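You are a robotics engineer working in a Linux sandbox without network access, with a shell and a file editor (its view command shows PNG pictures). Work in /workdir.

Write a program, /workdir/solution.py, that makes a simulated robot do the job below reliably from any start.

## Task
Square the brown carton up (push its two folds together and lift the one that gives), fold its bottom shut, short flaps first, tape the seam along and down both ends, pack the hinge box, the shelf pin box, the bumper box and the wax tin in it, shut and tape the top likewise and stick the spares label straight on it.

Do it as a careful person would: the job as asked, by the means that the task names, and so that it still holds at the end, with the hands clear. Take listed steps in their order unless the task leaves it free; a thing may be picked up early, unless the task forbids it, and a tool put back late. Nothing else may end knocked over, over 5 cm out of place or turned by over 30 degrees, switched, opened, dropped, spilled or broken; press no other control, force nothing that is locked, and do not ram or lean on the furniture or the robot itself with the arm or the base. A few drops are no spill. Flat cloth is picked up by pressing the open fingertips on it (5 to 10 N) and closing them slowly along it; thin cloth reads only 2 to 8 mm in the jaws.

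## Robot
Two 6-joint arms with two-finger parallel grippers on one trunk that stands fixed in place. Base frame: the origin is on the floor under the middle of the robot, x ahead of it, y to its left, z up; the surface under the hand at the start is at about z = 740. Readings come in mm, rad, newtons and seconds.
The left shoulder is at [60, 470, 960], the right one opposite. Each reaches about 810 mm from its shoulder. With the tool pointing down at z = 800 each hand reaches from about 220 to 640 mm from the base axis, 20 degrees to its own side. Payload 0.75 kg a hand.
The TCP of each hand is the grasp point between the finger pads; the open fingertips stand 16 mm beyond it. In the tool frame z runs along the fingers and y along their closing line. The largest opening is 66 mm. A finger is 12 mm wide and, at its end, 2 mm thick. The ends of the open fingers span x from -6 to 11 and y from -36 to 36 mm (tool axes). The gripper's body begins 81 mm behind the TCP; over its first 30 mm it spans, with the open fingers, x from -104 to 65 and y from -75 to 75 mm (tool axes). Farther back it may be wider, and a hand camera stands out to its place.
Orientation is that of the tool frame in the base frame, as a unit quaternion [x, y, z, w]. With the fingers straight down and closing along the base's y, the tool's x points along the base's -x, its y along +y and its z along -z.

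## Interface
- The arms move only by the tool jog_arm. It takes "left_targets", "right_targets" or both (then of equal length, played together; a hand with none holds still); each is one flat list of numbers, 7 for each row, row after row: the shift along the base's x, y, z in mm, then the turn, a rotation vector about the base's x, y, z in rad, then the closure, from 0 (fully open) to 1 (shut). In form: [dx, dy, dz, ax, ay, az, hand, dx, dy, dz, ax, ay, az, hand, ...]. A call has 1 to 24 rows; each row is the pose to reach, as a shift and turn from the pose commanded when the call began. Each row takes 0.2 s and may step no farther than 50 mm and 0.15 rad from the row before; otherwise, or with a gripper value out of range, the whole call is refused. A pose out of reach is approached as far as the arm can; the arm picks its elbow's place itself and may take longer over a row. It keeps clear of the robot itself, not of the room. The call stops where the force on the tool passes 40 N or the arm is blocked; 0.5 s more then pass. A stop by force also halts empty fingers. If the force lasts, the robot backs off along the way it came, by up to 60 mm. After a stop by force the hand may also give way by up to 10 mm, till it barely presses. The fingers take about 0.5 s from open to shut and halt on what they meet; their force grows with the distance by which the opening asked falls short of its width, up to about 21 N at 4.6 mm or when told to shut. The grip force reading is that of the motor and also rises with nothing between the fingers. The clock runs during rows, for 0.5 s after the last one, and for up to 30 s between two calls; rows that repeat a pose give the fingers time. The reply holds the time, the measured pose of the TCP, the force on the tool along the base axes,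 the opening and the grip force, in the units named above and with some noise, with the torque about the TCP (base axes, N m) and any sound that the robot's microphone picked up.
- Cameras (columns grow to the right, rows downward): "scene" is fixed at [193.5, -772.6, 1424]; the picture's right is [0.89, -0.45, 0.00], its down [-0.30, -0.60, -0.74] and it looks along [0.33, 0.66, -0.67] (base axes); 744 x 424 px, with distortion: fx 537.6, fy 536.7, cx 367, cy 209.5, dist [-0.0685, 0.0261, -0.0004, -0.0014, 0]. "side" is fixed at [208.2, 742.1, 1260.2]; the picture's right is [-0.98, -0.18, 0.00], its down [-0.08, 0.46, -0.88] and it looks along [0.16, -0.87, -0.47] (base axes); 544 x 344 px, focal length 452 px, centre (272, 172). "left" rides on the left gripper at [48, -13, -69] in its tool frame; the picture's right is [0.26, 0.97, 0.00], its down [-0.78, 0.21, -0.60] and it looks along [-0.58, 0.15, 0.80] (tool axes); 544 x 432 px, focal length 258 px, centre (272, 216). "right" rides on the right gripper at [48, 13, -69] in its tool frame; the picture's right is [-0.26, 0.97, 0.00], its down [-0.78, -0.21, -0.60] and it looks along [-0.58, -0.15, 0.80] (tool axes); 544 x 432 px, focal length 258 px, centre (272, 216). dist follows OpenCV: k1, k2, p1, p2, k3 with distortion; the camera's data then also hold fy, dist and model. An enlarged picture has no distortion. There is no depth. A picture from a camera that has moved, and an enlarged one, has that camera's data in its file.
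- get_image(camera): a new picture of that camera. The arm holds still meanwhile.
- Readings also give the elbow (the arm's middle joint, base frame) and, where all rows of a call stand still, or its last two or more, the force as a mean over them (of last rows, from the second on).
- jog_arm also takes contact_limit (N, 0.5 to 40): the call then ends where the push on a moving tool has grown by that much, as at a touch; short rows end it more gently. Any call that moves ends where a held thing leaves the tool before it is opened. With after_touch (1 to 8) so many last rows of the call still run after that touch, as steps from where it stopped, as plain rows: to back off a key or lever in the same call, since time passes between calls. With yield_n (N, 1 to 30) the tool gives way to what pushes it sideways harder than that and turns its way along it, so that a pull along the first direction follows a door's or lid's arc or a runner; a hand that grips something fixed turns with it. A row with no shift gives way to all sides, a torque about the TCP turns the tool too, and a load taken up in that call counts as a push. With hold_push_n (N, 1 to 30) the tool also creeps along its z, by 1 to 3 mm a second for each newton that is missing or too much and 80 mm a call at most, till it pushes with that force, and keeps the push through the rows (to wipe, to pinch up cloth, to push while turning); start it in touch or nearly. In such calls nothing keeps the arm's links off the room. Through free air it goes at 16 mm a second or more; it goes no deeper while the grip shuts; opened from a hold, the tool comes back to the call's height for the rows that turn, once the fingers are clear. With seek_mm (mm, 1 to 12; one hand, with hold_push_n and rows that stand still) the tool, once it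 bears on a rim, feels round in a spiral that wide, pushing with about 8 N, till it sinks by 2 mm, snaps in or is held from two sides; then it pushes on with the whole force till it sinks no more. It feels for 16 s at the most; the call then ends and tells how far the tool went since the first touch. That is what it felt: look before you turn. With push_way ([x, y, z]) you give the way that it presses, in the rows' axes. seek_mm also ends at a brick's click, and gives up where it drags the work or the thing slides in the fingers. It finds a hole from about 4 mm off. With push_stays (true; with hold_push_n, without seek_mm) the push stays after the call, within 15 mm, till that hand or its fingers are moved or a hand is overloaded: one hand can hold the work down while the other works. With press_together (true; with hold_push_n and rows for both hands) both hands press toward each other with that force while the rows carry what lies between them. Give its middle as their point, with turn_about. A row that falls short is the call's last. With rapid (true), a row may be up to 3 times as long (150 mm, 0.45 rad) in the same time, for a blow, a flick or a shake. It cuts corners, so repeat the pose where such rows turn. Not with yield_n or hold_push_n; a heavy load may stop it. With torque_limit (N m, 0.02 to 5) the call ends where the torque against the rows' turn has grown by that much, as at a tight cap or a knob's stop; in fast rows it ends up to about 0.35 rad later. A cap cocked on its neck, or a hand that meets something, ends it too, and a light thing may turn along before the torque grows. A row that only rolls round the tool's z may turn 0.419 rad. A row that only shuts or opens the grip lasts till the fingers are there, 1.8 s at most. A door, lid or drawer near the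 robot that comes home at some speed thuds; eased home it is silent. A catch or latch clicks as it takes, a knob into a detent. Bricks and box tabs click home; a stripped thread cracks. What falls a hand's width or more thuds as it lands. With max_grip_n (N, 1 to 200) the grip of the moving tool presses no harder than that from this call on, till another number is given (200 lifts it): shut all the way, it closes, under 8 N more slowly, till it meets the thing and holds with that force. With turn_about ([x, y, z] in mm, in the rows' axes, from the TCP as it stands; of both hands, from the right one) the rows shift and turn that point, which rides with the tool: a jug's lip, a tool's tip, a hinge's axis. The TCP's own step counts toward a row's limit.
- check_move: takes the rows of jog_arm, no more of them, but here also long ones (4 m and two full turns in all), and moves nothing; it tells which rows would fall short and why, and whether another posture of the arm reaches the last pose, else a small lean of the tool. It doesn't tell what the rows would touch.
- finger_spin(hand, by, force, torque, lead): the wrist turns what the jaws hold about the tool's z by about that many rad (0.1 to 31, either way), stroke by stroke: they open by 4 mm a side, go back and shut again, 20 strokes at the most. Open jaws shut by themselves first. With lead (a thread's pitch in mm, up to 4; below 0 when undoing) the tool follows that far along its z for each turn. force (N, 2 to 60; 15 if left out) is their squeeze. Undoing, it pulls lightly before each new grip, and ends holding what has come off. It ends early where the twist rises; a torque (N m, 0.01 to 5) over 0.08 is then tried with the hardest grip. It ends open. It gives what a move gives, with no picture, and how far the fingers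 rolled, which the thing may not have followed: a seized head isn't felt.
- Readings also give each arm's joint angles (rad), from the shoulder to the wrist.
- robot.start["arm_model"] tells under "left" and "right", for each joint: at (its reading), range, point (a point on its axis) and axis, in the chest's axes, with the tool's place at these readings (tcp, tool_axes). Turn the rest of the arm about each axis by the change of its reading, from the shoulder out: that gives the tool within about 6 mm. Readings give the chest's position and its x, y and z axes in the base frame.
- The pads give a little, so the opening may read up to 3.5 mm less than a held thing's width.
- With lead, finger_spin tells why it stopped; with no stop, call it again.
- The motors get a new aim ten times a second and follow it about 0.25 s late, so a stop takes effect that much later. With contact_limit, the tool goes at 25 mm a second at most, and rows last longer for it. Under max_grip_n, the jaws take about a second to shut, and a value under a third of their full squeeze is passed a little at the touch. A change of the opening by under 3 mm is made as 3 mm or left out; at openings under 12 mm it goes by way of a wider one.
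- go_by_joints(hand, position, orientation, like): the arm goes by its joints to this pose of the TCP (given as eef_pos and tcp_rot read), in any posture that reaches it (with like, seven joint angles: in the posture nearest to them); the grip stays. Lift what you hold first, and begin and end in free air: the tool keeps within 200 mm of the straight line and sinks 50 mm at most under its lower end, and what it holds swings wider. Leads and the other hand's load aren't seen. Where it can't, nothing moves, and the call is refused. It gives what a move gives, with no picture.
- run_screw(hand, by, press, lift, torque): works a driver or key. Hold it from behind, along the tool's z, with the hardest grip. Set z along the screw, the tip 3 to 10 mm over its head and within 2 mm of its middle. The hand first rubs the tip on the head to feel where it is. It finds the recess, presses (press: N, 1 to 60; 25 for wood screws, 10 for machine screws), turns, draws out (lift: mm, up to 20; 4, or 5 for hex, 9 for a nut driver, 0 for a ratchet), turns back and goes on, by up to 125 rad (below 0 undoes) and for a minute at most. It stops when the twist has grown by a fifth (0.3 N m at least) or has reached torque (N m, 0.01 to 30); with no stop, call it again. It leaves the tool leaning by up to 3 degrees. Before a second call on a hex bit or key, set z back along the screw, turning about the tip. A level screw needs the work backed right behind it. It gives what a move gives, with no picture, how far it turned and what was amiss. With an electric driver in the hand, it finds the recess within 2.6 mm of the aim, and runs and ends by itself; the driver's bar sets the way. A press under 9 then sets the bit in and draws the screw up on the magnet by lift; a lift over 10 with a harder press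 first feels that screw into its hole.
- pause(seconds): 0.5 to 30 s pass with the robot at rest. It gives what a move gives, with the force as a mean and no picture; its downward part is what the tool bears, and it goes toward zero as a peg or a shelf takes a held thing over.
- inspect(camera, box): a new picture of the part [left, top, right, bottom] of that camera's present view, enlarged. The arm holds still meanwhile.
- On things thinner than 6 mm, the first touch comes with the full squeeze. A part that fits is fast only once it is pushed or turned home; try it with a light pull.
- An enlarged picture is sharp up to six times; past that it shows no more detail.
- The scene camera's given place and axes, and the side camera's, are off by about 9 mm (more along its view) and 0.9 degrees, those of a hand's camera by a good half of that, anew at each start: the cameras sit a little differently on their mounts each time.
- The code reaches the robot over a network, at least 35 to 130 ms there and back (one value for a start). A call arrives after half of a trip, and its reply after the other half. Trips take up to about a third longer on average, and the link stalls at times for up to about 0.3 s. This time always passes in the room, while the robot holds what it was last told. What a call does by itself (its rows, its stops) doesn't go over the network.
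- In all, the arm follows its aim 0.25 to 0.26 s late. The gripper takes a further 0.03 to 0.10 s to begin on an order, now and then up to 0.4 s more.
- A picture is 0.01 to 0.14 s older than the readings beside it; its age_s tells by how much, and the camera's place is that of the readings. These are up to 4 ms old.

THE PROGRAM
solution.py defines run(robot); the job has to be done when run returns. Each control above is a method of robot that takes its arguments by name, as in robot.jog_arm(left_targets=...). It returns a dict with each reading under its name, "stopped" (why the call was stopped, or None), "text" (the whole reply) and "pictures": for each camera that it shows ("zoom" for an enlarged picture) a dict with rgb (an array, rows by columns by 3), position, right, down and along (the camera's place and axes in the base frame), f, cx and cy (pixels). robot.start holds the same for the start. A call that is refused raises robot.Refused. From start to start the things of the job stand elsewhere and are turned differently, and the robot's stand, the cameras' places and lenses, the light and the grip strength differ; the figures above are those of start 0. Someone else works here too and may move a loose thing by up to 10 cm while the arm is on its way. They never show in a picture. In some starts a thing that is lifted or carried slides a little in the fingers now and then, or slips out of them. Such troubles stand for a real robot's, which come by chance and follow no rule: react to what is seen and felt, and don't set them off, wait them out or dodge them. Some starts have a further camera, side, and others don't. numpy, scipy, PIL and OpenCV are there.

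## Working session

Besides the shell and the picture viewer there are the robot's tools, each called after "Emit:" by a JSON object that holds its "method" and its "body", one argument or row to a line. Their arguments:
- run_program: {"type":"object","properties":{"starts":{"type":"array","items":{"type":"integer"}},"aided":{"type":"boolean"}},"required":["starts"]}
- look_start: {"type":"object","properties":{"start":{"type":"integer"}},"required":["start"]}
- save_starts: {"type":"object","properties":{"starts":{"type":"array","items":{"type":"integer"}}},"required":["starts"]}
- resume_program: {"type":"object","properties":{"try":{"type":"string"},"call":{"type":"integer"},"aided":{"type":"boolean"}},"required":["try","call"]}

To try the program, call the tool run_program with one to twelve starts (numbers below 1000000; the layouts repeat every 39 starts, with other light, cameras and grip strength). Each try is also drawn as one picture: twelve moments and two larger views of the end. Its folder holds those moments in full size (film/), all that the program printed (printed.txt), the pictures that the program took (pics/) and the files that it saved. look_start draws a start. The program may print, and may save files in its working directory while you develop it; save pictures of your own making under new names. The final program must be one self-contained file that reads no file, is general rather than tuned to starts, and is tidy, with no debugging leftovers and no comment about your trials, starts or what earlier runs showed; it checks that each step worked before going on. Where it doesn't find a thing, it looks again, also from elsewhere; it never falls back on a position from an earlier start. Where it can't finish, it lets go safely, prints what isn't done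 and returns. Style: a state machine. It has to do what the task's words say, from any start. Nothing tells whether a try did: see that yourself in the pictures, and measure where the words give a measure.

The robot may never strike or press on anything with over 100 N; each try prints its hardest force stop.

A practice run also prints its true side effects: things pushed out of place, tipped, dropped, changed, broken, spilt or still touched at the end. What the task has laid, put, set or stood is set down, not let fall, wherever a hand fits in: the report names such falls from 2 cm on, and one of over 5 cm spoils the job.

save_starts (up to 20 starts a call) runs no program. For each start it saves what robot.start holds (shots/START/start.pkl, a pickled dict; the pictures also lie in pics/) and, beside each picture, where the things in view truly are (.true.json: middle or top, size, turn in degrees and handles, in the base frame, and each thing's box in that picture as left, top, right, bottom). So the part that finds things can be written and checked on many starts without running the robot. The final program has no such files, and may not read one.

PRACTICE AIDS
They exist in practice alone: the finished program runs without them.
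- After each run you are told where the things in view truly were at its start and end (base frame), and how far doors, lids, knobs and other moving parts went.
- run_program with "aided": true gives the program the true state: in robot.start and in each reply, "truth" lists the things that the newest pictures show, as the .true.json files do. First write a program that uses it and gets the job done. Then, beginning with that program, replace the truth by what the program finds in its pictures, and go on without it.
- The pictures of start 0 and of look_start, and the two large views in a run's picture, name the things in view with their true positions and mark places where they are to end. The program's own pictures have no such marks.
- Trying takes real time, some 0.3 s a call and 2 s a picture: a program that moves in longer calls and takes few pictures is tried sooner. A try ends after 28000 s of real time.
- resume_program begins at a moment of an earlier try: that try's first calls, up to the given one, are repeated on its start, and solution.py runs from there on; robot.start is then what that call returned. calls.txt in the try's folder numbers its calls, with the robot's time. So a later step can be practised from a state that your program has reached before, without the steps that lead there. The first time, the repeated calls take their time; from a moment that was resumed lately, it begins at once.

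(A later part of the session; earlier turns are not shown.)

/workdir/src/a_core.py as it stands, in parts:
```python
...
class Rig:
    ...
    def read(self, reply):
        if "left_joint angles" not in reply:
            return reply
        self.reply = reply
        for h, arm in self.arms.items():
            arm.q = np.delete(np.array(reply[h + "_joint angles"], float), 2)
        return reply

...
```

```bash
cd /workdir; cat runs/134_start205/log.txt | grep -v "heard\|rest \[" | cut -c1-170 | head -70; grep "tow_gun\|topple" runs/134_start205/trace.txt | sed 's/[a-zA-Z]*=[-0-9]* //g' | cut -c1-140 | head -40
```

```text
== #224 t=0 cpu 0 recover
== #232 t=446 cpu 0 seek
  #235 seen [340.5 -93.   -9.5] sh 90 [90. 90.] [90. 56.] 0 | true c[341, -92, 876] y-8.5 bBf=54 fBf=54 lBf=92 lw=91 rBf=94
  true ([304.0, -384.0, 827.0], 112.0, 90) -> [ 297.7 -367.   113.5]
== #242 t=465 cpu 3 topple
== #252 t=482 cpu 3 seek
  #255 seen [340.5 -91.   -8.5] sh 91 [90. 90.] [90. 56.] 0 | true c[341, -92, 876] y-8.5 bBf=53 fBf=53 lBf=92 lw=91 rBf=94
  true ([434.0, -320.0, 769.0], 161.0, 0) -> None
== #262 t=500 cpu 6 assess
== #262 t=500 cpu 6 fetch_gun
== #262 t=500 cpu 6 tow_gun
== #273 t=516 cpu 6 seek
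  #276 seen [341.  -90.   -8.5] sh 91 [90. 90.] [90. 56.] 0 | true c[341, -92, 876] y-8.5 bBf=53 fBf=53 lBf=92 lw=91 rBf=94
  true ([500.0, -442.0, 769.0], 167.0, 0) -> None
== #283 t=534 cpu 8 assess
== #283 t=534 cpu 8 fetch_gun
  #285 confirm True tape [499, -446, 167] err [-0.9 -3.5] 0
  #289 confirm True tape [498, -445, 167] err [-2.1 -3.2] 0
== #297 t=556 cpu 9 return_gun
  #298 hold [-57.5 -18.1  17.   49. ] centre err [-0.9 -2.5 -1. ] tilt 49/48 yaw 167/167
  #300 hold [-56.5 -17.2  17.5  49. ] centre err [-2.8 -2.2 -0.8] tilt 34/33 yaw -6/-6
  #305 confirm True tape [495, -597, -6] err [-4.2 -2.2] -1
== #305 t=569 cpu 10 assess
  #309 seen [340.5 -91.   -8.8] sh 91 [90. 90.] [90. 56.] 0 | true c[341, -92, 876] y-8.5 bBf=53 fBf=53 lBf=92 lw=91 rBf=94
== #309 t=578 cpu 10 shift
== #313 t=590 cpu 10 assess
  #316 seen [ 351.5 -149.     0. ] sh 91 [90. 90.] [54. 54.] 0 | true c[351, -149, 876] y0.0 bBf=53 fBf=53 lBf=92 lw=90 rBf=94
== #316 t=595 cpu 11 fold_long
== #328 t=614 cpu 11 check_seam
   taped ..............#...
  #330 seen [ 352. -149.    0.] sh 92 [90. 90.] [90. 90.] 0 | true c[351, -149, 876] y0.0 bBf=90 fBf=90 lBf=92 lw=90 rBf=94
== #330 t=616 cpu 12 fetch_gun
  #333 confirm True tape [494, -597, -6] err [-4.5 -1.9] -1
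  #336 confirm True tape [494, -598, -6] err [-4.5 -2.6] -1
== #344 t=642 cpu 12 lay_tape
  #345 hold [-60.8 -17.1  17.8  49. ] centre err [-1.9 -2.   0.3] tilt 33/33 yaw -5/-6
  #349 hold [-61.  -16.6  17.8  49. ] centre err [-1.4 -1.7  1. ] tilt 89/89 yaw 92/92
  #357 hold [-66.5 -18.   17.8  49. ] centre err [-1.  -1.5  1.1] tilt 90/92 yaw 91/84
== #369 t=690 cpu 13 return_gun
  #370 hold [-67.2 -17.2  17.2  49.5] centre err [-0.9 -2.6  1.4] tilt 91/92 yaw 86/83
  #373 hold [-67.2 -17.   18.2  52. ] centre err [-2.  -3.1  0.7] tilt 37/37 yaw -7/-6
  #378 confirm True tape [494, -593, -6] err [-4.4 -2.6] -0
== #380 t=707 cpu 14 assess
   taped ##########........
  #384 seen [ 351.5 -149.    -0.5] sh 91 [90. 90.] [90. 90.] 0 | true c[351, -149, 876] y0.0 bBf=90 fBf=90 lBf=92 lw=90 rBf=94
== #384 t=716 cpu 14 spin
== #389 t=728 cpu 14 assess
   taped ...#######........
  #392 seen [ 343.  -154.   -86.8] sh 91 [90. 90.] [90. 90.] 0 | true c[348, -152, 876] y-87.4 bBf=90 fBf=90 lBf=92 lw=90 rBf=94
== #392 t=730 cpu 16 spin
== #397 t=744 cpu 16 assess
   taped ........##########
  #400 seen [ 347. -152.    1.] sh 91 [90. 90.] [90. 90.] 0 | true c[346, -149, 876] y1.6 bBf=90 fBf=90 lBf=92 lw=90 rBf=94
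== #400 t=746 cpu 17 hold_seam
== #403 t=752 cpu 17 check_seam
   taped ........#######...
  #405 seen [ 346.5 -150.     1.5] sh 93 [90. 90.] [90. 90.] 0 | true c[346, -149, 876] y1.6 bBf=90 fBf=90 lBf=92 rBf=94
== #405 t=752 cpu 17 fetch_gun
  #408 confirm True tape [494, -593, -6] err [-4.4 -2.6] -0
  #411 confirm True tape [493, -593, -6] err [-4.8 -2.9] -0
== #418 t=777 cpu 17 lay_tape
  #419 hold [-58.5 -16.9  17.5  49. ] centre err [-2.6 -3.   2.1] tilt 33/32 yaw -7/-7
  #423 hold [-62.  -17.5  19.2  50.5] centre err [ 1.2 -1.5 -0.8] tilt 90/89 yaw 91/94
  #431 hold [-65.5 -17.3  18.2  50.2] centre err [-1.  -1.7  1.5] tilt 89/90 yaw 95/92
== #440 t=818 cpu 18 return_gun
  #441 hold [-66.5 -17.6  18.2  50. ] centre err [-0.1 -1.7  1.4] tilt 90/91 yaw 91/89
  #444 hold [-66.5 -17.2  18.8  52.2] centre err [-2.4 -2.3 -1.7] tilt 37/35 yaw -6/-6
  #449 confirm True tape [493, -595, -6] err [-4.1 -2.8] -0
== #451 t=837 cpu 19 assess
   taped ##################
#243 topple r[247,-342,974] e[-2,-1,-1] F[2,4,2] o0 c[341, -92, 876] y-8.5 red t[304,-384,827] y112 t90
#244 topple r[249,-389,943] e[-1,-2,1] F[3,3,2] o0 c[341, -92, 876] y-8.5 red t[304,-384,827] y112 t90
#245 topple r[249,-388,850] e[-1,0,-3] F[1,2,3] o0 c[341, -92, 876] y-8.5 red t[304,-384,827] y112 t90
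#246 topple r[252,-388,854] e[1,-1,1] F[4,0,-2] o0 c[341, -92, 876] y-8.5 red t[304,-384,827] y112 t90
#247 topple r[250,-387,852] e[0,0,0] F[1,-2,2] o0 c[341, -92, 876] y-8.5 red t[304,-384,827] y112 t90
#248 topple r[275,-376,856] e[-2,0,-2] F[-6,-2,-2] o0 c[341, -92, 876] y-8.5 red t[310,-380,827] y108 t90
#249 topple r[307,-364,867] e[-1,-1,-1] F[-4,-2,1] o0 c[341, -92, 876] y-8.5 red t[339,-371,830] y129 t71
#250 topple r[340,-349,867] e[0,-1,-1] F[-4,-1,0] o0 c[341, -92, 876] y-8.5 red t[434,-320,769] y161 t0
#251 topple r[363,-339,861] e[0,0,-2] F[-4,-2,1] o0 c[341, -92, 876] y-8.5 red t[434,-320,769] y161 t0
#252 topple r[363,-339,923] e[0,0,0] F[1,0,-3] o0 c[341, -92, 876] y-8.5 red t[434,-320,769] y161 t0
#263 tow_gun r[342,-228,1013] e[0,1,2] F[0,1,3] o0 c[341, -92, 876] y-8.5 red t[434,-320,769] y161 t0
#264 tow_gun r[397,-320,882] e[-1,0,2] F[1,1,1] o0 c[341, -92, 876] y-8.5 red t[434,-320,769] y161 t0
#265 tow_gun r[397,-320,882] e[-1,0,2] F[0,1,3] o0 c[341, -92, 876] y-8.5 red t[434,-320,769] y161 t0
#266 tow_gun r[400,-318,816] e[1,1,-2] F[0,1,3] o0 c[341, -92, 876] y-8.5 red t[434,-320,769] y161 t0
#267 tow_gun r[398,-319,817] e[0,0,-1] F[4,2,-4] o0 c[341, -92, 876] y-8.5 red t[434,-320,769] y161 t0
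#268 tow_gun r[398,-320,814] e[-1,0,4] F[-2,1,17] o0 c[341, -92, 876] y-8.5 red t[434,-320,769] y161 t0
#269 tow_gun r[423,-365,814] e[3,-4,4] F[-6,2,8] o0 c[341, -92, 876] y-8.5 red t[460,-366,769] y160 t0
#270 tow_gun r[443,-408,814] e[2,-5,4] F[-6,1,9] o0 c[341, -92, 876] y-8.5 red t[480,-408,769] y160 t0
#271 tow_gun r[464,-450,814] e[1,-5,4] F[-9,3,9] o0 c[341, -92, 876] y-8.5 red t[499,-442,769] y167 t0
#272 tow_gun r[464,-450,814] e[1,-5,4] F[-7,3,10] o0 c[341, -92, 876] y-8.5 red t[499,-442,769] y167 t0
#273 tow_gun r[463,-450,855] e[-1,-1,1] F[0,0,-4] o0 c[341, -92, 876] y-8.5 red t[500,-442,769] y167 t0
```

```bash
cd /workdir && grep -n "DBG" src/*.py; wc -l src/*.py; ls bak | tail -5; sed -n 1,60p src/a_core.py
```

```text
src/c_world.py:131:            print('   rest', np.round(R[2],1), rest.place, round(cover))  #DBG
   394 src/a_core.py
   278 src/b_vision.py
   384 src/c_world.py
   133 src/d_worker.py
   342 src/e_prepare.py
   394 src/f_erect.py
   129 src/g_close.py
   177 src/h_tape.py
    99 src/i_pack.py
   124 src/j_label.py
   147 src/z_job.py
  2601 total
src_116
src_117
src_119
src_123
src_124
"""Set a flat carton up, pack it, tape it and label it, with two arms and their hand cameras.

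The arms are first calibrated from pictures of the table, and the things are found in the same pictures.
A state machine (`Job`) then looks at the carton after every step and picks the step that it needs next:

    clear, drag, crack, square, stand                   make room, square the carton up, stand it bottom up
    fold_short, fold_long, hold_seam, check_seam        shut the end that is up and hold it shut
    fetch_gun, lay_tape, return_gun, spin               tape it, half a seam at a time
    roll, stand, flare, relay, pack                     turn the carton over and pack the goods
    fetch_label, stick_label, finish                    after the top has been shut and taped likewise
    recover, seek, topple, tow_gun, put_back            after a step that did not work

Lengths are in mm, forces in N, joint angles in rad and other angles in degrees. A pose is (position, axes).
"""

import copy
import itertools
from collections import Counter, namedtuple
from contextlib import suppress

import cv2
import numpy as np
from scipy.spatial.transform import Rotation

LEFT, RIGHT = "left", "right"
HANDS = (LEFT, RIGHT)
SIDE = {LEFT: 1, RIGHT: -1}
TABLE = 740.0


class Failure(Exception):
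    """A step did not work."""


class Stopped(Failure):
    """The robot ended a move by itself: it met something, or lost what it held."""


# ------------------------------------------------------------------ geometry

def vec(*values):
    return np.array(values, float)


EX, EY, EZ = np.eye(3)
ZERO = np.zeros(3)
DOWN = np.diag([-1.0, 1.0, -1.0])


def unit(v):
    return np.asarray(v, float) / np.linalg.norm(v)


def turn(rotvec):
    return cv2.Rodrigues(np.asarray(rotvec, float))[0]


def turn_of(matrix):
    return Rotation.from_matrix(matrix).as_rotvec()
```

```bash
cd /workdir && cat src/z_job.py
```

```text
# --------------------------------------------------------------------- the job

class Job(Labelling):
    """The state machine. A state does one step and returns the next state; most return to `assess`."""

    MOST_STEPS, MOST_FAILURES = 200, 6

    def work(self):
        state = self.calibrate
        for _ in range(self.MOST_STEPS):
            state = self.step(state)
            if state is None:
                return
            if max(self.failures.values(), default=0) >= self.MOST_FAILURES:
                break
        self.give_up()

    def step(self, state):
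        """Run a state. Whatever goes wrong in it, a refused call included, leads to `recover`."""
        try:
            return state()
        except Exception as failure:
            print(f"{state.__name__}: {failure}")
            self.failures[state.__name__] += 1
            self.progress = None
            return self.recover

    def assess(self):
        """Go on with the step that the carton needs. If that is the one just done, it has not worked."""
        state = self.needed()
        progress = state.__name__, len(self.packed), self.carton.across
        if progress == self.progress:
            self.failures[state.__name__] += 1
        elif progress not in self.reached:
            self.failures.clear()
        self.progress = progress
        self.reached.add(progress)
        return state

    def needed(self):
        carton = self.carton
        if self.bench is None:
            return self.lay_out
        if self.flat.place is not None:
            return self.clear
        if self.label.stuck:
            return self.finish
        if self.gun.astray and self.failures["fetch_gun"] < 4:
            return self.fetch_gun
        views = self.see_carton()
        if self.sealed:
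            return self.fetch_label
        if carton.lying:
            if carton.floored or carton.shear > 84 - self.failures["square"]:
                return self.stand
            return self.see_goods if self.failures["square"] else self.square
        if carton.across:
            return self.spin
        if (np.abs(carton.place - (*self.station, 0)) > (16, 16, 6)).any() and self.failures["shift"] < 2:
            return self.shift
        self.failures["shift"] = 0
        if carton.floored and self.unpacked():
            return self.flare if carton.long.max() > -30 else self.pack
        if carton.long.min() < 78:
            return self.fold_short if carton.short.min() < 85 else self.fold_long
        self.tape = carton.taped(views) | (carton.credit >= 1)
        if not self.tape[:9].all():
            return self.hold_seam
        if not self.tape.all():
            return self.spin
        self.sealed = carton.floored
        return self.fetch_label if self.sealed else self.roll

    def recover(self):
        """After a failure: put down what the hands still hold, take them out of the work, and go on from what is to be seen."""
        if self.views or self.table is None:
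            return self.calibrate
        if self.label.hold is not None:
            self.withdraw(RIGHT)
            return self.stick_label
        if self.gun.hold is not None or self.carrying:
            hand, thing, hold = self.carrying[:3] if self.carrying else (RIGHT, self.gun, self.gun.hand())
            self.grip({hand: 1}, max_grip_n=16 if self.carrying else 200)
            self.wait(1)
            if self.has(hand, thing) if self.carrying else self.has_gun():
                self.withdraw(hand)
                return self.put_back if self.carrying else self.return_gun
            p, R = held(self.pose(hand), inverse(hold))
            self.arms[hand].unload()
            self.gun.astray |= thing is self.gun
            self.lost, thing.place, self.gun.hold, self.carrying = thing, vec(*p[:2], heading(R[:, 0])), None, None
        for h, arm in self.arms.items():
            if arm.grip == 1 and self.opening(h) > 1.5:
                self.grip({h: closure(self.opening(h) + 25)}, max_grip_n=200)
            arm.unload()
            self.withdraw(h)
        for h in (*HANDS, LEFT):
            with suppress(Failure):
                self.park(h)
        return self.seek if self.lost else self.assess

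    def seek(self):
        """Find the thing that has been moved or has slipped, and see whether it has tipped over."""
        thing = self.lost
        if self.carton.place is not None:
            with suppress(Failure):
                self.see_carton()
        self.find(thing)
        if thing in self.goods and self.carton.floored and (np.abs(thing.place - self.carton.place)[:2] < (85, 120)).all():
            self.stow(thing)
        elif thing in (self.gun, *self.goods) and (rest := self.see_rest(thing)):
            self.failures["topple"] += self.rest is not None
            self.gun.astray |= thing is self.gun
            if self.failures["topple"] < 4:
                self.rest = rest
                return self.topple
        self.lost = self.rest = None
        return self.assess

    def finish(self):
        """Make sure that the label lies on the carton, and take the hands away."""
        self.make_way(RIGHT)
        skew = self.label_skew()
        self.park(RIGHT)
        print(f"The carton is packed, taped and labelled; the label is {abs(skew):.0f} degrees off the seam.")

    def give_up(self):
        """Put down what can be put down, take the hands away, and say what is left."""
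        def park():
            self.park(*HANDS)

        if (state := self.step(self.recover)) in (self.return_gun, self.put_back):
            self.step(state)
        self.step(park)
        carton = self.carton
        done = {"squaring the carton up": carton.place is not None and carton.shear > 79,
                "shutting and taping the bottom": carton.floored or self.tape.all(),
                **{f"packing the {good.name}": good in self.packed for good in self.goods},
                "shutting and taping the top": self.sealed,
                "sticking the label on": False}
        print("Not done:", ", ".join(step for step in done if not done[step]))


def run(robot):
    Job(robot).work()
```

```bash
cd /workdir && sed -i '/#DBG/d' src/c_world.py && sed -n 100,140p src/c_world.py && python3 - <<'E'
import re
p='/workdir/src/a_core.py'
s=open(p).read()
s=s.replace("    recover, seek, topple, tow_gun, put_back            after a step that did not work\n","    recover, seek, topple, tow_gun, put_back, see_goods after a step that did not work\n")
open(p,'w').write(s)
E
cat src/*.py > solution.py && python3 -m pyflakes solution.py; python3 -c "import solution"; cp -r src bak/src_135; wc solution.py
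```

```text
    def search(self, views, table, near=None):
        """Find the thing anywhere in its part of the table, or so near to where it was."""
        low, high = (self.place[:2] - near, self.place[:2] + near) if near else self.area

        def region(points):
            return (table.inside(points) > 0) & ((points >= low) & (points <= high)).all(-1)

        self.foot = TABLE
        return self.refit(views, likely_places(views, self.solids, self.colours, self.yaws, region))


class Fallen(Thing):
    """A good or the gun as it may come to rest after a fall: turned by R, and placed by the spot under its middle."""

    def __init__(self, thing, R):
        (solids, colours), middle = thing.whole, R @ thing.middle
        low = min((points @ R.T)[:, 2].min() for points in [*solids, *(box.points() for box in thing.bulk)])
        p = -vec(*middle[:2], low)
        super().__init__(thing.name, [p + points @ R.T for points in solids], colours, [box.moved(p, R) for box in thing.bulk],
                         range(0, 360, 15), thing.area.T)
        self.tipped, self.half, self.height = abs(R[2, 2]) < 0.5, thing.middle[2], middle[2] - low

    @classmethod
    def seen(cls, thing, views):
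        """The way of resting, near the thing's known place, that accounts for the most of its colours in these views."""
        best, (x, y, _) = (0, None), held(thing.pose(), (thing.middle, np.eye(3)))[0]
        for R in (np.eye(3), rx(180), *(rx(90) @ rz(-90 - side) for side in thing.narrow_sides)):
            rest, shifts = cls(thing, R), np.linspace(-1, 1, 7) * thing.bulk[0].half[0] * 1.5
            rest.place = fit(views, rest.shape, rest.colours, corners(x + shifts, y + shifts, rest.yaws), (8, 8, 8))[0]
            cover = sum(view.total(rest.shape(*rest.place), view.evidence(*rest.colours)) for view in views)
            best = max(best, (cover * (0.95 if rest.tipped else 1), rest), key=lambda item: item[0])
        return best[1]


class Good(Thing):
    """One of the things to pack; its long side is its x."""

    def __init__(self, name, colour, length, width, height, is_round=False):
        self.size, self.is_round = vec(length, width, height), is_round
        box = Box(EZ * height / 2, np.eye(3), self.size / 2 - vec(2, 2, 0) * is_round)
        solid = drum(0, 0, width / 2, (0, height)) if is_round else box.points()
  2600  16556 132231 solution.py
python3.13: No module named pyflakes
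```

Emit:
{"method": "run_program", "body": {
  "starts": [222,223,224,225,226,227,228,229,230,231,232,241]
}}

```text
start 222: the program ran to its end; ended at 1437 s after 749 calls; force stops 0; side effects: none; picture: runs/135_start222/film.png
truly, at the start (base frame, mm): hinge box middle [305.0, 31.0, 760.0], turned 79.0 degrees; brown carton inside top [381.0, -149.0, 828.0], turned -98.0 degrees; shelf pin box middle [308.0, 157.0, 755.0], turned 131.0 degrees; bumper box middle [425.0, 42.0, 752.0], turned -25.0 degrees; wax tin middle [444.0, 220.0, 757.0], turned -85.0 degrees; spares label middle [523.0, 95.0, 815.0], turned -95.0 degrees; brown carton left bottom flap middle [341.0, -108.0, 749.0], turned to 0.0 degrees (shut 90.0, open 0.0); brown carton front bottom flap middle [332.0, -142.0, 742.0], turned to 0.0 degrees (shut 90.0, open 0.0); brown carton left wall middle [430.0, -120.0, 749.0], turned to 2.0 degrees (shut 90.0, open 0.0); brown carton back bottom flap middle [310.0, -311.0, 752.0], turned to 0.0 degrees (shut 90.0, open 0.0); brown carton back wall middle [403.0, -323.0, 752.0], turned to 178.0 degrees (shut 90.0, open 0.0); brown carton right bottom flap middle [309.0, -346.0, 745.0], turned to -0.0 degrees (shut 90.0, open 0.0); label feeder middle [549.0, 93.0, 777.0], turned -95.0 degrees; brown carton right wall middle [398.0, -358.0, 745.0], turned to 2.0 degrees (shut 90.0, open 0.0); brown carton left top flap middle [519.0, -131.0, 749.0], turned to 0.0 degrees (shut 90.0, open 0.0); brown carton front top flap middle [518.0, -167.0, 742.0], turned to 0.0 degrees (shut 90.0, open 0.0)
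truly, at the end (base frame, mm): brown carton middle [436.0, -160.0, 792.0], turned -89.0 degrees; hinge box middle [334.0, -159.0, 763.0], turned -179.0 degrees; brown carton inside top [349.0, -162.0, 748.0], turned -89.0 degrees; shelf pin box middle [375.0, -161.0, 798.0], turned -178.0 degrees; bumper box middle [372.0, -158.0, 826.0], turned -179.0 degrees; wax tin middle [299.0, -158.0, 800.0], turned 96.0 degrees; spares label middle [304.0, -152.0, 845.0], turned -179.0 degrees; brown carton right top flap middle [352.0, -238.0, 837.0], turned to 92.5 degrees (shut 90.0, open 0.0); red tape gun middle [440.0, -535.0, 769.0], turned 3.0 degrees; brown carton right wall middle [351.0, -281.0, 792.0], turned to 92.0 degrees (shut 90.0, open 0.0); brown carton front top flap middle [393.0, -161.0, 843.0], turned to 90.2 degrees (shut 90.0, open 0.0); brown carton back top flap middle [306.0, -157.0, 843.0], turned to 90.3 degrees (shut 90.0, open 0.0); brown carton right bottom flap middle [352.0, -237.0, 745.0], turned to 89.7 degrees (shut 90.0, open 0.0); packing tape roll middle [410.0, -743.0, 764.0], turned 90.0 degrees
truly, parts that move: brown carton left bottom flap turns from 90 (shut) to 0 (open) degrees: 0 at the start, 0 to 152.2 on the way, 89.7 at the end; brown carton front bottom flap turns from 90 (shut) to 0 (open) degrees: 0 at the start, 0 to 90.4 on the way, 90 at the end; brown carton left wall turns from 90 (shut) to 0 (open) degrees: 2 at the start, 2 to 135 on the way, 92 at the end; brown carton back bottom flap turns from 90 (shut) to 0 (open) degrees: 0 at the start, -2.4 to 90.3 on the way, 90 at the end; brown carton back wall turns from 90 (shut) to 0 (open) degrees: 178 at the start, 45 to 178 on the way, 88 at the end; brown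 carton right bottom flap turns from 90 (shut) to 0 (open) degrees: -0 at the start, -0 to 153 on the way, 89.7 at the end; brown carton right wall turns from 90 (shut) to 0 (open) degrees: 2 at the start, 2 to 135 on the way, 92 at the end; brown carton left top flap turns from 90 (shut) to 0 (open) degrees: 0 at the start, 0 to 152.1 on the way, 92.3 at the end
relay: the hinge box has been moved
The carton is packed, taped and labelled; the label is 0 degrees off the seam.

start 223: the program ran to its end; ended at 1515 s after 800 calls; force stops 0; side effects: none; picture: runs/135_start223/film.png
truly, at the start (base frame, mm): brown carton middle [352.0, -42.0, 742.0], turned -57.0 degrees; hinge box middle [362.0, 184.0, 760.0], turned 177.0 degrees; brown carton inside top [314.0, -66.0, 828.0], turned -57.0 degrees; shelf pin box middle [374.0, 277.0, 755.0], turned -163.0 degrees; bumper box middle [570.0, 314.0, 752.0], turned -120.0 degrees; wax tin middle [495.0, 180.0, 757.0], turned -110.0 degrees; spares label middle [597.0, 155.0, 815.0], turned -102.0 degrees; brown carton front bottom flap middle [273.0, -93.0, 742.0], turned to 0.0 degrees (shut 90.0, open 0.0); brown carton left bottom flap middle [257.0, -62.0, 749.0], turned to 0.0 degrees (shut 90.0, open 0.0); brown carton left wall middle [332.0, -13.0, 749.0], turned to 2.0 degrees (shut 90.0, open 0.0); brown carton back bottom flap middle [366.0, -235.0, 752.0], turned to 0.0 degrees (shut 90.0, open 0.0); brown carton back wall middle [445.0, -184.0, 752.0], turned to 178.0 degrees (shut 90.0, open 0.0); brown carton front top flap middle [430.0, 10.0, 742.0], turned to 0.0 degrees (shut 90.0, open 0.0); brown carton left top flap middle [407.0, 37.0, 749.0], turned to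 0.0 degrees (shut 90.0, open 0.0); brown carton right bottom flap middle [389.0, -263.0, 745.0], turned to -0.0 degrees (shut 90.0, open 0.0); brown carton right wall middle [464.0, -214.0, 745.0], turned to 2.0 degrees (shut 90.0, open 0.0)
truly, at the end (base frame, mm): brown carton middle [450.0, -154.0, 792.0], turned -88.0 degrees; hinge box middle [350.0, -154.0, 763.0], turned 3.0 degrees; brown carton inside top [363.0, -157.0, 748.0], turned -88.0 degrees; shelf pin box middle [386.0, -154.0, 798.0], turned 3.0 degrees; bumper box middle [382.0, -154.0, 826.0], turned 2.0 degrees; wax tin middle [314.0, -156.0, 800.0], turned 70.0 degrees; spares label middle [320.0, -149.0, 845.0], turned -178.0 degrees; brown carton right top flap middle [367.0, -233.0, 837.0], turned to 92.5 degrees (shut 90.0, open 0.0); red tape gun middle [491.0, -418.0, 769.0], turned 19.0 degrees; brown carton right wall middle [367.0, -276.0, 792.0], turned to 91.6 degrees (shut 90.0, open 0.0); packing tape roll middle [410.0, -643.0, 764.0], turned 90.0 degrees; brown carton front top flap middle [406.0, -155.0, 843.0], turned to 90.2 degrees (shut 90.0, open 0.0); brown carton back top flap middle [319.0, -153.0, 843.0], turned to 90.3 degrees (shut 90.0, open 0.0); brown carton right bottom flap middle [367.0, -233.0, 745.0], turned to 89.7 degrees (shut 90.0, open 0.0)
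truly, parts that move: brown carton front bottom flap turns from 90 (shut) to 0 (open) degrees: 0 at the start, 0 to 90.4 on the way, 90 at the end; brown carton left bottom flap turns from 90 (shut) to 0 (open) degrees: 0 at the start, 0 to 151.8 on the way, 89.7 at the end; brown carton left wall turns from 90 (shut) to 0 (open) degrees: 2 at the start, 2 to 135 on the way, 91.6 at the end; brown carton back bottom flap turns from 90 (shut) to 0 (open) degrees: 0 at the start, -2.4 to 90.4 on the way, 90 at the end; brown carton back wall turns from 90 (shut) to 0 (open) degrees: 178 at the start, 45 to 178 on the way, 88.4 at the end; brown carton front top flap turns from 90 (shut) to 0 (open) degrees: 0 at the start, -83.5 to 90.4 on the way, 90.2 at the end; brown carton left top flap turns from 90 (shut) to 0 (open) degrees: 0 at the start, 0 to 152.4 on the way, 92.6 at the end; brown carton right bottom flap turns from 90 (shut) to 0 (open) degrees: -0 at the start, -0 to 151.7 on the way, 89.7 at the end
clear: the hinge box has been moved
fetch_gun: stopped in row 13 (right hand): the held thing left the tool; the commanded pose is now the measured one
The carton is packed, taped and labelled; the label is 0 degrees off the seam.

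start 224: the program ran to its end; ended at 1790 s after 888 calls; force stops 1, the hardest at 40 N; side effects: none; picture: runs/135_start224/film.png
truly, at the start (base frame, mm): brown carton middle [460.0, -148.0, 742.0], turned -90.0 degrees; hinge box middle [412.0, 45.0, 760.0], turned 94.0 degrees; brown carton inside top [415.0, -148.0, 828.0], turned -90.0 degrees; shelf pin box middle [310.0, 191.0, 755.0], turned 78.0 degrees; bumper box middle [382.0, 170.0, 752.0], turned -80.0 degrees; wax tin middle [485.0, 52.0, 757.0], turned -90.0 degrees; spares label middle [605.0, 92.0, 815.0], turned -90.0 degrees; brown carton front bottom flap middle [366.0, -148.0, 742.0], turned to 0.0 degrees (shut 90.0, open 0.0); brown carton left bottom flap middle [370.0, -113.0, 749.0], turned to 0.0 degrees (shut 90.0, open 0.0); brown carton back bottom flap middle [366.0, -318.0, 752.0], turned to 0.0 degrees (shut 90.0, open 0.0); brown carton left wall middle [460.0, -113.0, 749.0], turned to 2.0 degrees (shut 90.0, open 0.0); brown carton back wall middle [460.0, -318.0, 752.0], turned to 178.0 degrees (shut 90.0, open 0.0); brown carton right bottom flap middle [370.0, -353.0, 745.0], turned to -0.0 degrees (shut 90.0, open 0.0); brown carton right wall middle [460.0, -353.0, 745.0], turned to 2.0 degrees (shut 90.0, open 0.0); brown carton front top flap middle [554.0, -148.0, 742.0], turned to 0.0 degrees (shut 90.0, open 0.0); brown carton left top flap middle [550.0, -113.0, 749.0], turned to 0.0 degrees (shut 90.0, open 0.0)
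truly, at the end (base frame, mm): brown carton middle [467.0, -152.0, 792.0], turned -89.0 degrees; hinge box middle [368.0, -155.0, 763.0], turned -179.0 degrees; brown carton inside top [380.0, -153.0, 748.0], turned -89.0 degrees; shelf pin box middle [402.0, -155.0, 798.0], turned -179.0 degrees; bumper box middle [400.0, -153.0, 826.0], turned 1.0 degrees; wax tin middle [333.0, -155.0, 800.0], turned 83.0 degrees; spares label middle [336.0, -145.0, 845.0], turned 180.0 degrees; brown carton right top flap middle [381.0, -232.0, 837.0], turned to 93.0 degrees (shut 90.0, open 0.0); brown carton right wall middle [381.0, -275.0, 792.0], turned to 89.9 degrees (shut 90.0, open 0.0); red tape gun middle [472.0, -579.0, 769.0], turned 10.0 degrees; brown carton back top flap middle [336.0, -153.0, 843.0], turned to 90.4 degrees (shut 90.0, open 0.0); brown carton front top flap middle [424.0, -152.0, 843.0], turned to 90.4 degrees (shut 90.0, open 0.0); brown carton right bottom flap middle [381.0, -232.0, 745.0], turned to 89.7 degrees (shut 90.0, open 0.0)
truly, parts that move: brown carton front bottom flap turns from 90 (shut) to 0 (open) degrees: 0 at the start, -1.2 to 90.5 on the way, 90 at the end; brown carton left bottom flap turns from 90 (shut) to 0 (open) degrees: 0 at the start, 0 to 152.9 on the way, 89.7 at the end; brown carton back bottom flap turns from 90 (shut) to 0 (open) degrees: 0 at the start, -1.1 to 90.5 on the way, 90 at the end; brown carton left wall turns from 90 (shut) to 0 (open) degrees: 2 at the start, 2 to 135 on the way, 89.9 at the end; brown carton back wall turns from 90 (shut) to 0 (open) degrees: 178 at the start, 45 to 178 on the way, 90.1 at the end; brown carton right bottom flap turns from 90 (shut) to 0 (open) degrees: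 -0 at the start, -0 to 152.5 on the way, 89.7 at the end; brown carton right wall turns from 90 (shut) to 0 (open) degrees: 2 at the start, 2 to 135 on the way, 89.9 at the end; brown carton front top flap turns from 90 (shut) to 0 (open) degrees: 0 at the start, -84.6 to 90.5 on the way, 90.4 at the end
fold_short: stopped in row 20 (right hand): the force on the tool passed its limit at 40 N (the readings are from after the stop); the commanded pose is now the measured one
pack: stopped in row 5 (right hand): the held thing left the tool; the commanded pose is now the measured one
The carton is packed, taped and labelled; the label is 0 degrees off the seam.

start 225: the program ran to its end; ended at 1449 s after 754 calls; force stops 0; side effects: none; picture: runs/135_start225/film.png
truly, at the start (base frame, mm): brown carton middle [418.0, -248.0, 742.0], turned -99.0 degrees; hinge box middle [365.0, -68.0, 760.0], turned -2.0 degrees; brown carton inside top [373.0, -242.0, 828.0], turned -99.0 degrees; shelf pin box middle [334.0, 159.0, 755.0], turned 46.0 degrees; bumper box middle [347.0, 38.0, 752.0], turned 162.0 degrees; wax tin middle [532.0, 140.0, 757.0], turned 112.0 degrees; spares label middle [558.0, -11.0, 815.0], turned -77.0 degrees; brown carton back wall middle [392.0, -416.0, 752.0], turned to 178.0 degrees (shut 90.0, open 0.0); brown carton back top flap middle [485.0, -430.0, 752.0], turned to 0.0 degrees (shut 90.0, open 0.0); brown carton right wall middle [387.0, -451.0, 745.0], turned to 2.0 degrees (shut 90.0, open 0.0); brown carton right top flap middle [476.0, -464.0, 745.0], turned to -0.0 degrees (shut 90.0, open 0.0); brown carton back bottom flap middle [300.0, -402.0, 752.0], turned to 0.0 degrees (shut 90.0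, open 0.0); brown carton front top flap middle [510.0, -262.0, 742.0], turned to 0.0 degrees (shut 90.0, open 0.0); brown carton left wall middle [423.0, -214.0, 749.0], turned to 2.0 degrees (shut 90.0, open 0.0); brown carton right bottom flap middle [298.0, -438.0, 745.0], turned to -0.0 degrees (shut 90.0, open 0.0); brown carton left top flap middle [512.0, -227.0, 749.0], turned to 0.0 degrees (shut 90.0, open 0.0)
truly, at the end (base frame, mm): brown carton middle [330.0, -245.0, 792.0], turned 180.0 degrees; hinge box middle [334.0, -145.0, 763.0], turned 90.0 degrees; brown carton inside top [330.0, -158.0, 748.0], turned 180.0 degrees; shelf pin box middle [334.0, -182.0, 798.0], turned 90.0 degrees; bumper box middle [333.0, -177.0, 826.0], turned 89.0 degrees; wax tin middle [331.0, -108.0, 800.0], turned -157.0 degrees; spares label middle [364.0, -111.0, 845.0], turned -92.0 degrees; brown carton front top flap middle [330.0, -202.0, 843.0], turned to 90.2 degrees (shut 90.0, open 0.0); red tape gun middle [503.0, -623.0, 769.0], turned 24.0 degrees; brown carton left top flap middle [412.0, -156.0, 837.0], turned to 92.8 degrees (shut 90.0, open 0.0); brown carton right top flap middle [255.0, -160.0, 837.0], turned to 92.8 degrees (shut 90.0, open 0.0); brown carton back top flap middle [336.0, -114.0, 843.0], turned to 90.3 degrees (shut 90.0, open 0.0)
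truly, parts that move: brown carton back wall turns from 90 (shut) to 0 (open) degrees: 178 at the start, 45 to 178 on the way, 88 at the end; brown carton back top flap turns from 90 (shut) to 0 (open) degrees: 0 at the start, -81.5 to 90.4 on the way, 90.3 at the end; brown carton right wall turns from 90 (shut) to 0 (open) degrees: 2 at the start, 2 to 135 on the way, 92 at the end; brown carton right top flap turns from 90 (shut) to 0 (open) degrees: -0 at the start, -0 to 152.6 on the way, 92.8 at the end; brown carton back bottom flap turns from 90 (shut) to 0 (open) degrees: 0 at the start, -2.5 to 90.4 on the way, 90 at the end; brown carton front top flap turns from 90 (shut) to 0 (open) degrees: 0 at the start, -81.3 to 90.4 on the way, 90.2 at the end; brown carton left wall turns from 90 (shut) to 0 (open) degrees: 2 at the start, 2 to 135 on the way, 92 at the end; brown carton right bottom flap turns from 90 (shut) to 0 (open) degrees: -0 at the start, -0 to 151.7 on the way, 89.7 at the end
pack: stopped in row 6 (right hand): the held thing left the tool; the commanded pose is now the measured one
The carton is packed, taped and labelled; the label is 2 degrees off the seam.

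start 226: the program ran to its end; ended at 1428 s after 768 calls; force stops 0; side effects: none; picture: runs/135_start226/film.png
truly, at the start (base frame, mm): hinge box middle [321.0, 133.0, 760.0], turned 171.0 degrees; brown carton inside top [445.0, -228.0, 828.0], turned -93.0 degrees; shelf pin box middle [304.0, -142.0, 755.0], turned 63.0 degrees; bumper box middle [377.0, 34.0, 752.0], turned -36.0 degrees; wax tin middle [409.0, -57.0, 757.0], turned -3.0 degrees; spares label middle [575.0, 12.0, 815.0], turned -107.0 degrees; brown carton left bottom flap middle [401.0, -191.0, 749.0], turned to 0.0 degrees (shut 90.0, open 0.0); label feeder middle [600.0, 4.0, 777.0], turned -107.0 degrees; brown carton back bottom flap middle [388.0, -396.0, 752.0], turned to 0.0 degrees (shut 90.0, open 0.0); brown carton front bottom flap middle [396.0, -226.0, 742.0], turned to 0.0 degrees (shut 90.0, open 0.0); brown carton left wall middle [491.0, -195.0, 749.0], turned to 2.0 degrees (shut 90.0, open 0.0); brown carton right bottom flap middle [391.0, -431.0, 745.0], turned to -0.0 degrees (shut 90.0, open 0.0); brown carton back wall middle [482.0, -400.0, 752.0], turned to 178.0 degrees (shut 90.0, open 0.0); brown carton back top flap middle [576.0, -404.0, 752.0], turned to 0.0 degrees (shut 90.0, open 0.0); brown carton left top flap middle [581.0, -199.0, 749.0], turned to 0.0 degrees (shut 90.0, open 0.0); brown carton front top flap middle [583.0, -235.0, 742.0], turned to 0.0 degrees (shut 90.0, open 0.0)
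truly, at the end (base frame, mm): brown carton middle [434.0, -158.0, 792.0], turned -89.0 degrees; hinge box middle [331.0, -158.0, 763.0], turned 2.0 degrees; brown carton inside top [348.0, -159.0, 748.0], turned -89.0 degrees; shelf pin box middle [369.0, -156.0, 798.0], turned -178.0 degrees; bumper box middle [370.0, -156.0, 826.0], turned 1.0 degrees; wax tin middle [297.0, -159.0, 800.0], turned -180.0 degrees; spares label middle [303.0, -153.0, 845.0], turned -178.0 degrees; brown carton right top flap middle [350.0, -236.0, 837.0], turned to 93.1 degrees (shut 90.0, open 0.0); brown carton right wall middle [350.0, -279.0, 792.0], turned to 91.6 degrees (shut 90.0, open 0.0); red tape gun middle [450.0, -582.0, 769.0], turned -5.0 degrees; brown carton front top flap middle [391.0, -158.0, 843.0], turned to 90.2 degrees (shut 90.0, open 0.0); brown carton back top flap middle [304.0, -155.0, 843.0], turned to 90.3 degrees (shut 90.0, open 0.0); brown carton right bottom flap middle [350.0, -235.0, 745.0], turned to 89.7 degrees (shut 90.0, open 0.0)
truly, parts that move: brown carton left bottom flap turns from 90 (shut) to 0 (open) degrees: 0 at the start, 0 to 153.2 on the way, 89.7 at the end; brown carton back bottom flap turns from 90 (shut) to 0 (open) degrees: 0 at the start, -2.3 to 90.4 on the way, 90 at the end; brown carton front bottom flap turns from 90 (shut) to 0 (open) degrees: 0 at the start, 0 to 90.4 on the way, 90 at the end; brown carton left wall turns from 90 (shut) to 0 (open) degrees: 2 at the start, 2 to 135 on the way, 91.6 at the end; brown carton right bottom flap turns from 90 (shut) to 0 (open) degrees: -0 at the start, -0 to 151.9 on the way, 89.7 at the end; brown carton back wall turns from 90 (shut) to 0 (open) degrees: 178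 at the start, 45 to 178 on the way, 88.4 at the end; brown carton back top flap turns from 90 (shut) to 0 (open) degrees: 0 at the start, -81.7 to 90.4 on the way, 90.3 at the end; brown carton left top flap turns from 90 (shut) to 0 (open) degrees: 0 at the start, 0 to 152.2 on the way, 92.6 at the end
clear: the wax tin has been moved
The carton is packed, taped and labelled; the label is 0 degrees off the seam.

start 227: the program ran to its end; ended at 1352 s after 739 calls; force stops 0; side effects: none; picture: runs/135_start227/film.png
truly, at the start (base frame, mm): brown carton middle [372.0, -102.0, 742.0], turned -90.0 degrees; hinge box middle [338.0, 102.0, 760.0], turned -178.0 degrees; brown carton inside top [327.0, -102.0, 828.0], turned -90.0 degrees; shelf pin box middle [338.0, 263.0, 755.0], turned 131.0 degrees; bumper box middle [471.0, 196.0, 752.0], turned -118.0 degrees; wax tin middle [459.0, 71.0, 757.0], turned 50.0 degrees; spares label middle [592.0, 88.0, 815.0], turned -74.0 degrees; brown carton left wall middle [372.0, -67.0, 749.0], turned to 2.0 degrees (shut 90.0, open 0.0); brown carton left bottom flap middle [282.0, -67.0, 749.0], turned to 0.0 degrees (shut 90.0, open 0.0); brown carton front bottom flap middle [278.0, -102.0, 742.0], turned to 0.0 degrees (shut 90.0, open 0.0); brown carton left top flap middle [462.0, -68.0, 749.0], turned to 0.0 degrees (shut 90.0, open 0.0); brown carton front top flap middle [466.0, -103.0, 742.0], turned to 0.0 degrees (shut 90.0, open 0.0); brown carton back wall middle [371.0, -272.0, 752.0], turned to 178.0 degrees (shut 90.0, open 0.0); brown carton back bottom flap middle [278.0, -272.0, 752.0], turned to 0.0 degrees (shut 90.0, open 0.0); label feeder middle [617.0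, 95.0, 777.0], turned -74.0 degrees; brown carton back top flap middle [465.0, -273.0, 752.0], turned to 0.0 degrees (shut 90.0, open 0.0)
truly, at the end (base frame, mm): brown carton middle [440.0, -154.0, 792.0], turned -89.0 degrees; hinge box middle [341.0, -154.0, 763.0], turned -180.0 degrees; brown carton inside top [354.0, -156.0, 748.0], turned -89.0 degrees; shelf pin box middle [380.0, -153.0, 798.0], turned 180.0 degrees; bumper box middle [377.0, -152.0, 826.0], turned 1.0 degrees; wax tin middle [307.0, -154.0, 800.0], turned -128.0 degrees; spares label middle [311.0, -144.0, 845.0], turned 180.0 degrees; red tape gun middle [435.0, -523.0, 769.0], turned -21.0 degrees; brown carton right top flap middle [356.0, -232.0, 837.0], turned to 93.0 degrees (shut 90.0, open 0.0); brown carton right wall middle [355.0, -275.0, 792.0], turned to 91.4 degrees (shut 90.0, open 0.0); brown carton front top flap middle [397.0, -155.0, 843.0], turned to 90.4 degrees (shut 90.0, open 0.0); brown carton back top flap middle [310.0, -152.0, 843.0], turned to 90.3 degrees (shut 90.0, open 0.0); packing tape roll middle [410.0, -743.0, 764.0], turned 90.0 degrees
truly, parts that move: brown carton left wall turns from 90 (shut) to 0 (open) degrees: 2 at the start, 2 to 135 on the way, 91.4 at the end; brown carton left bottom flap turns from 90 (shut) to 0 (open) degrees: 0 at the start, 0 to 152.9 on the way, 89.7 at the end; brown carton front bottom flap turns from 90 (shut) to 0 (open) degrees: 0 at the start, 0 to 90.4 on the way, 90 at the end; brown carton left top flap turns from 90 (shut) to 0 (open) degrees: 0 at the start, 0 to 151.5 on the way, 92.2 at the end; brown carton front top flap turns from 90 (shut) to 0 (open) degrees: 0 at the start, -82.7 to 90.4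 on the way, 90.4 at the end; brown carton back wall turns from 90 (shut) to 0 (open) degrees: 178 at the start, 45 to 178 on the way, 88.6 at the end; brown carton back bottom flap turns from 90 (shut) to 0 (open) degrees: 0 at the start, -2.3 to 90.4 on the way, 90 at the end; brown carton back top flap turns from 90 (shut) to 0 (open) degrees: 0 at the start, -79.5 to 90.4 on the way, 90.3 at the end
relay: the wax tin has been moved
The carton is packed, taped and labelled; the label is 1 degrees off the seam.

start 228: the program ran to its end; ended at 2767 s after 1449 calls; force stops 0; side effects: spares label is still touched; picture: runs/135_start228/film.png
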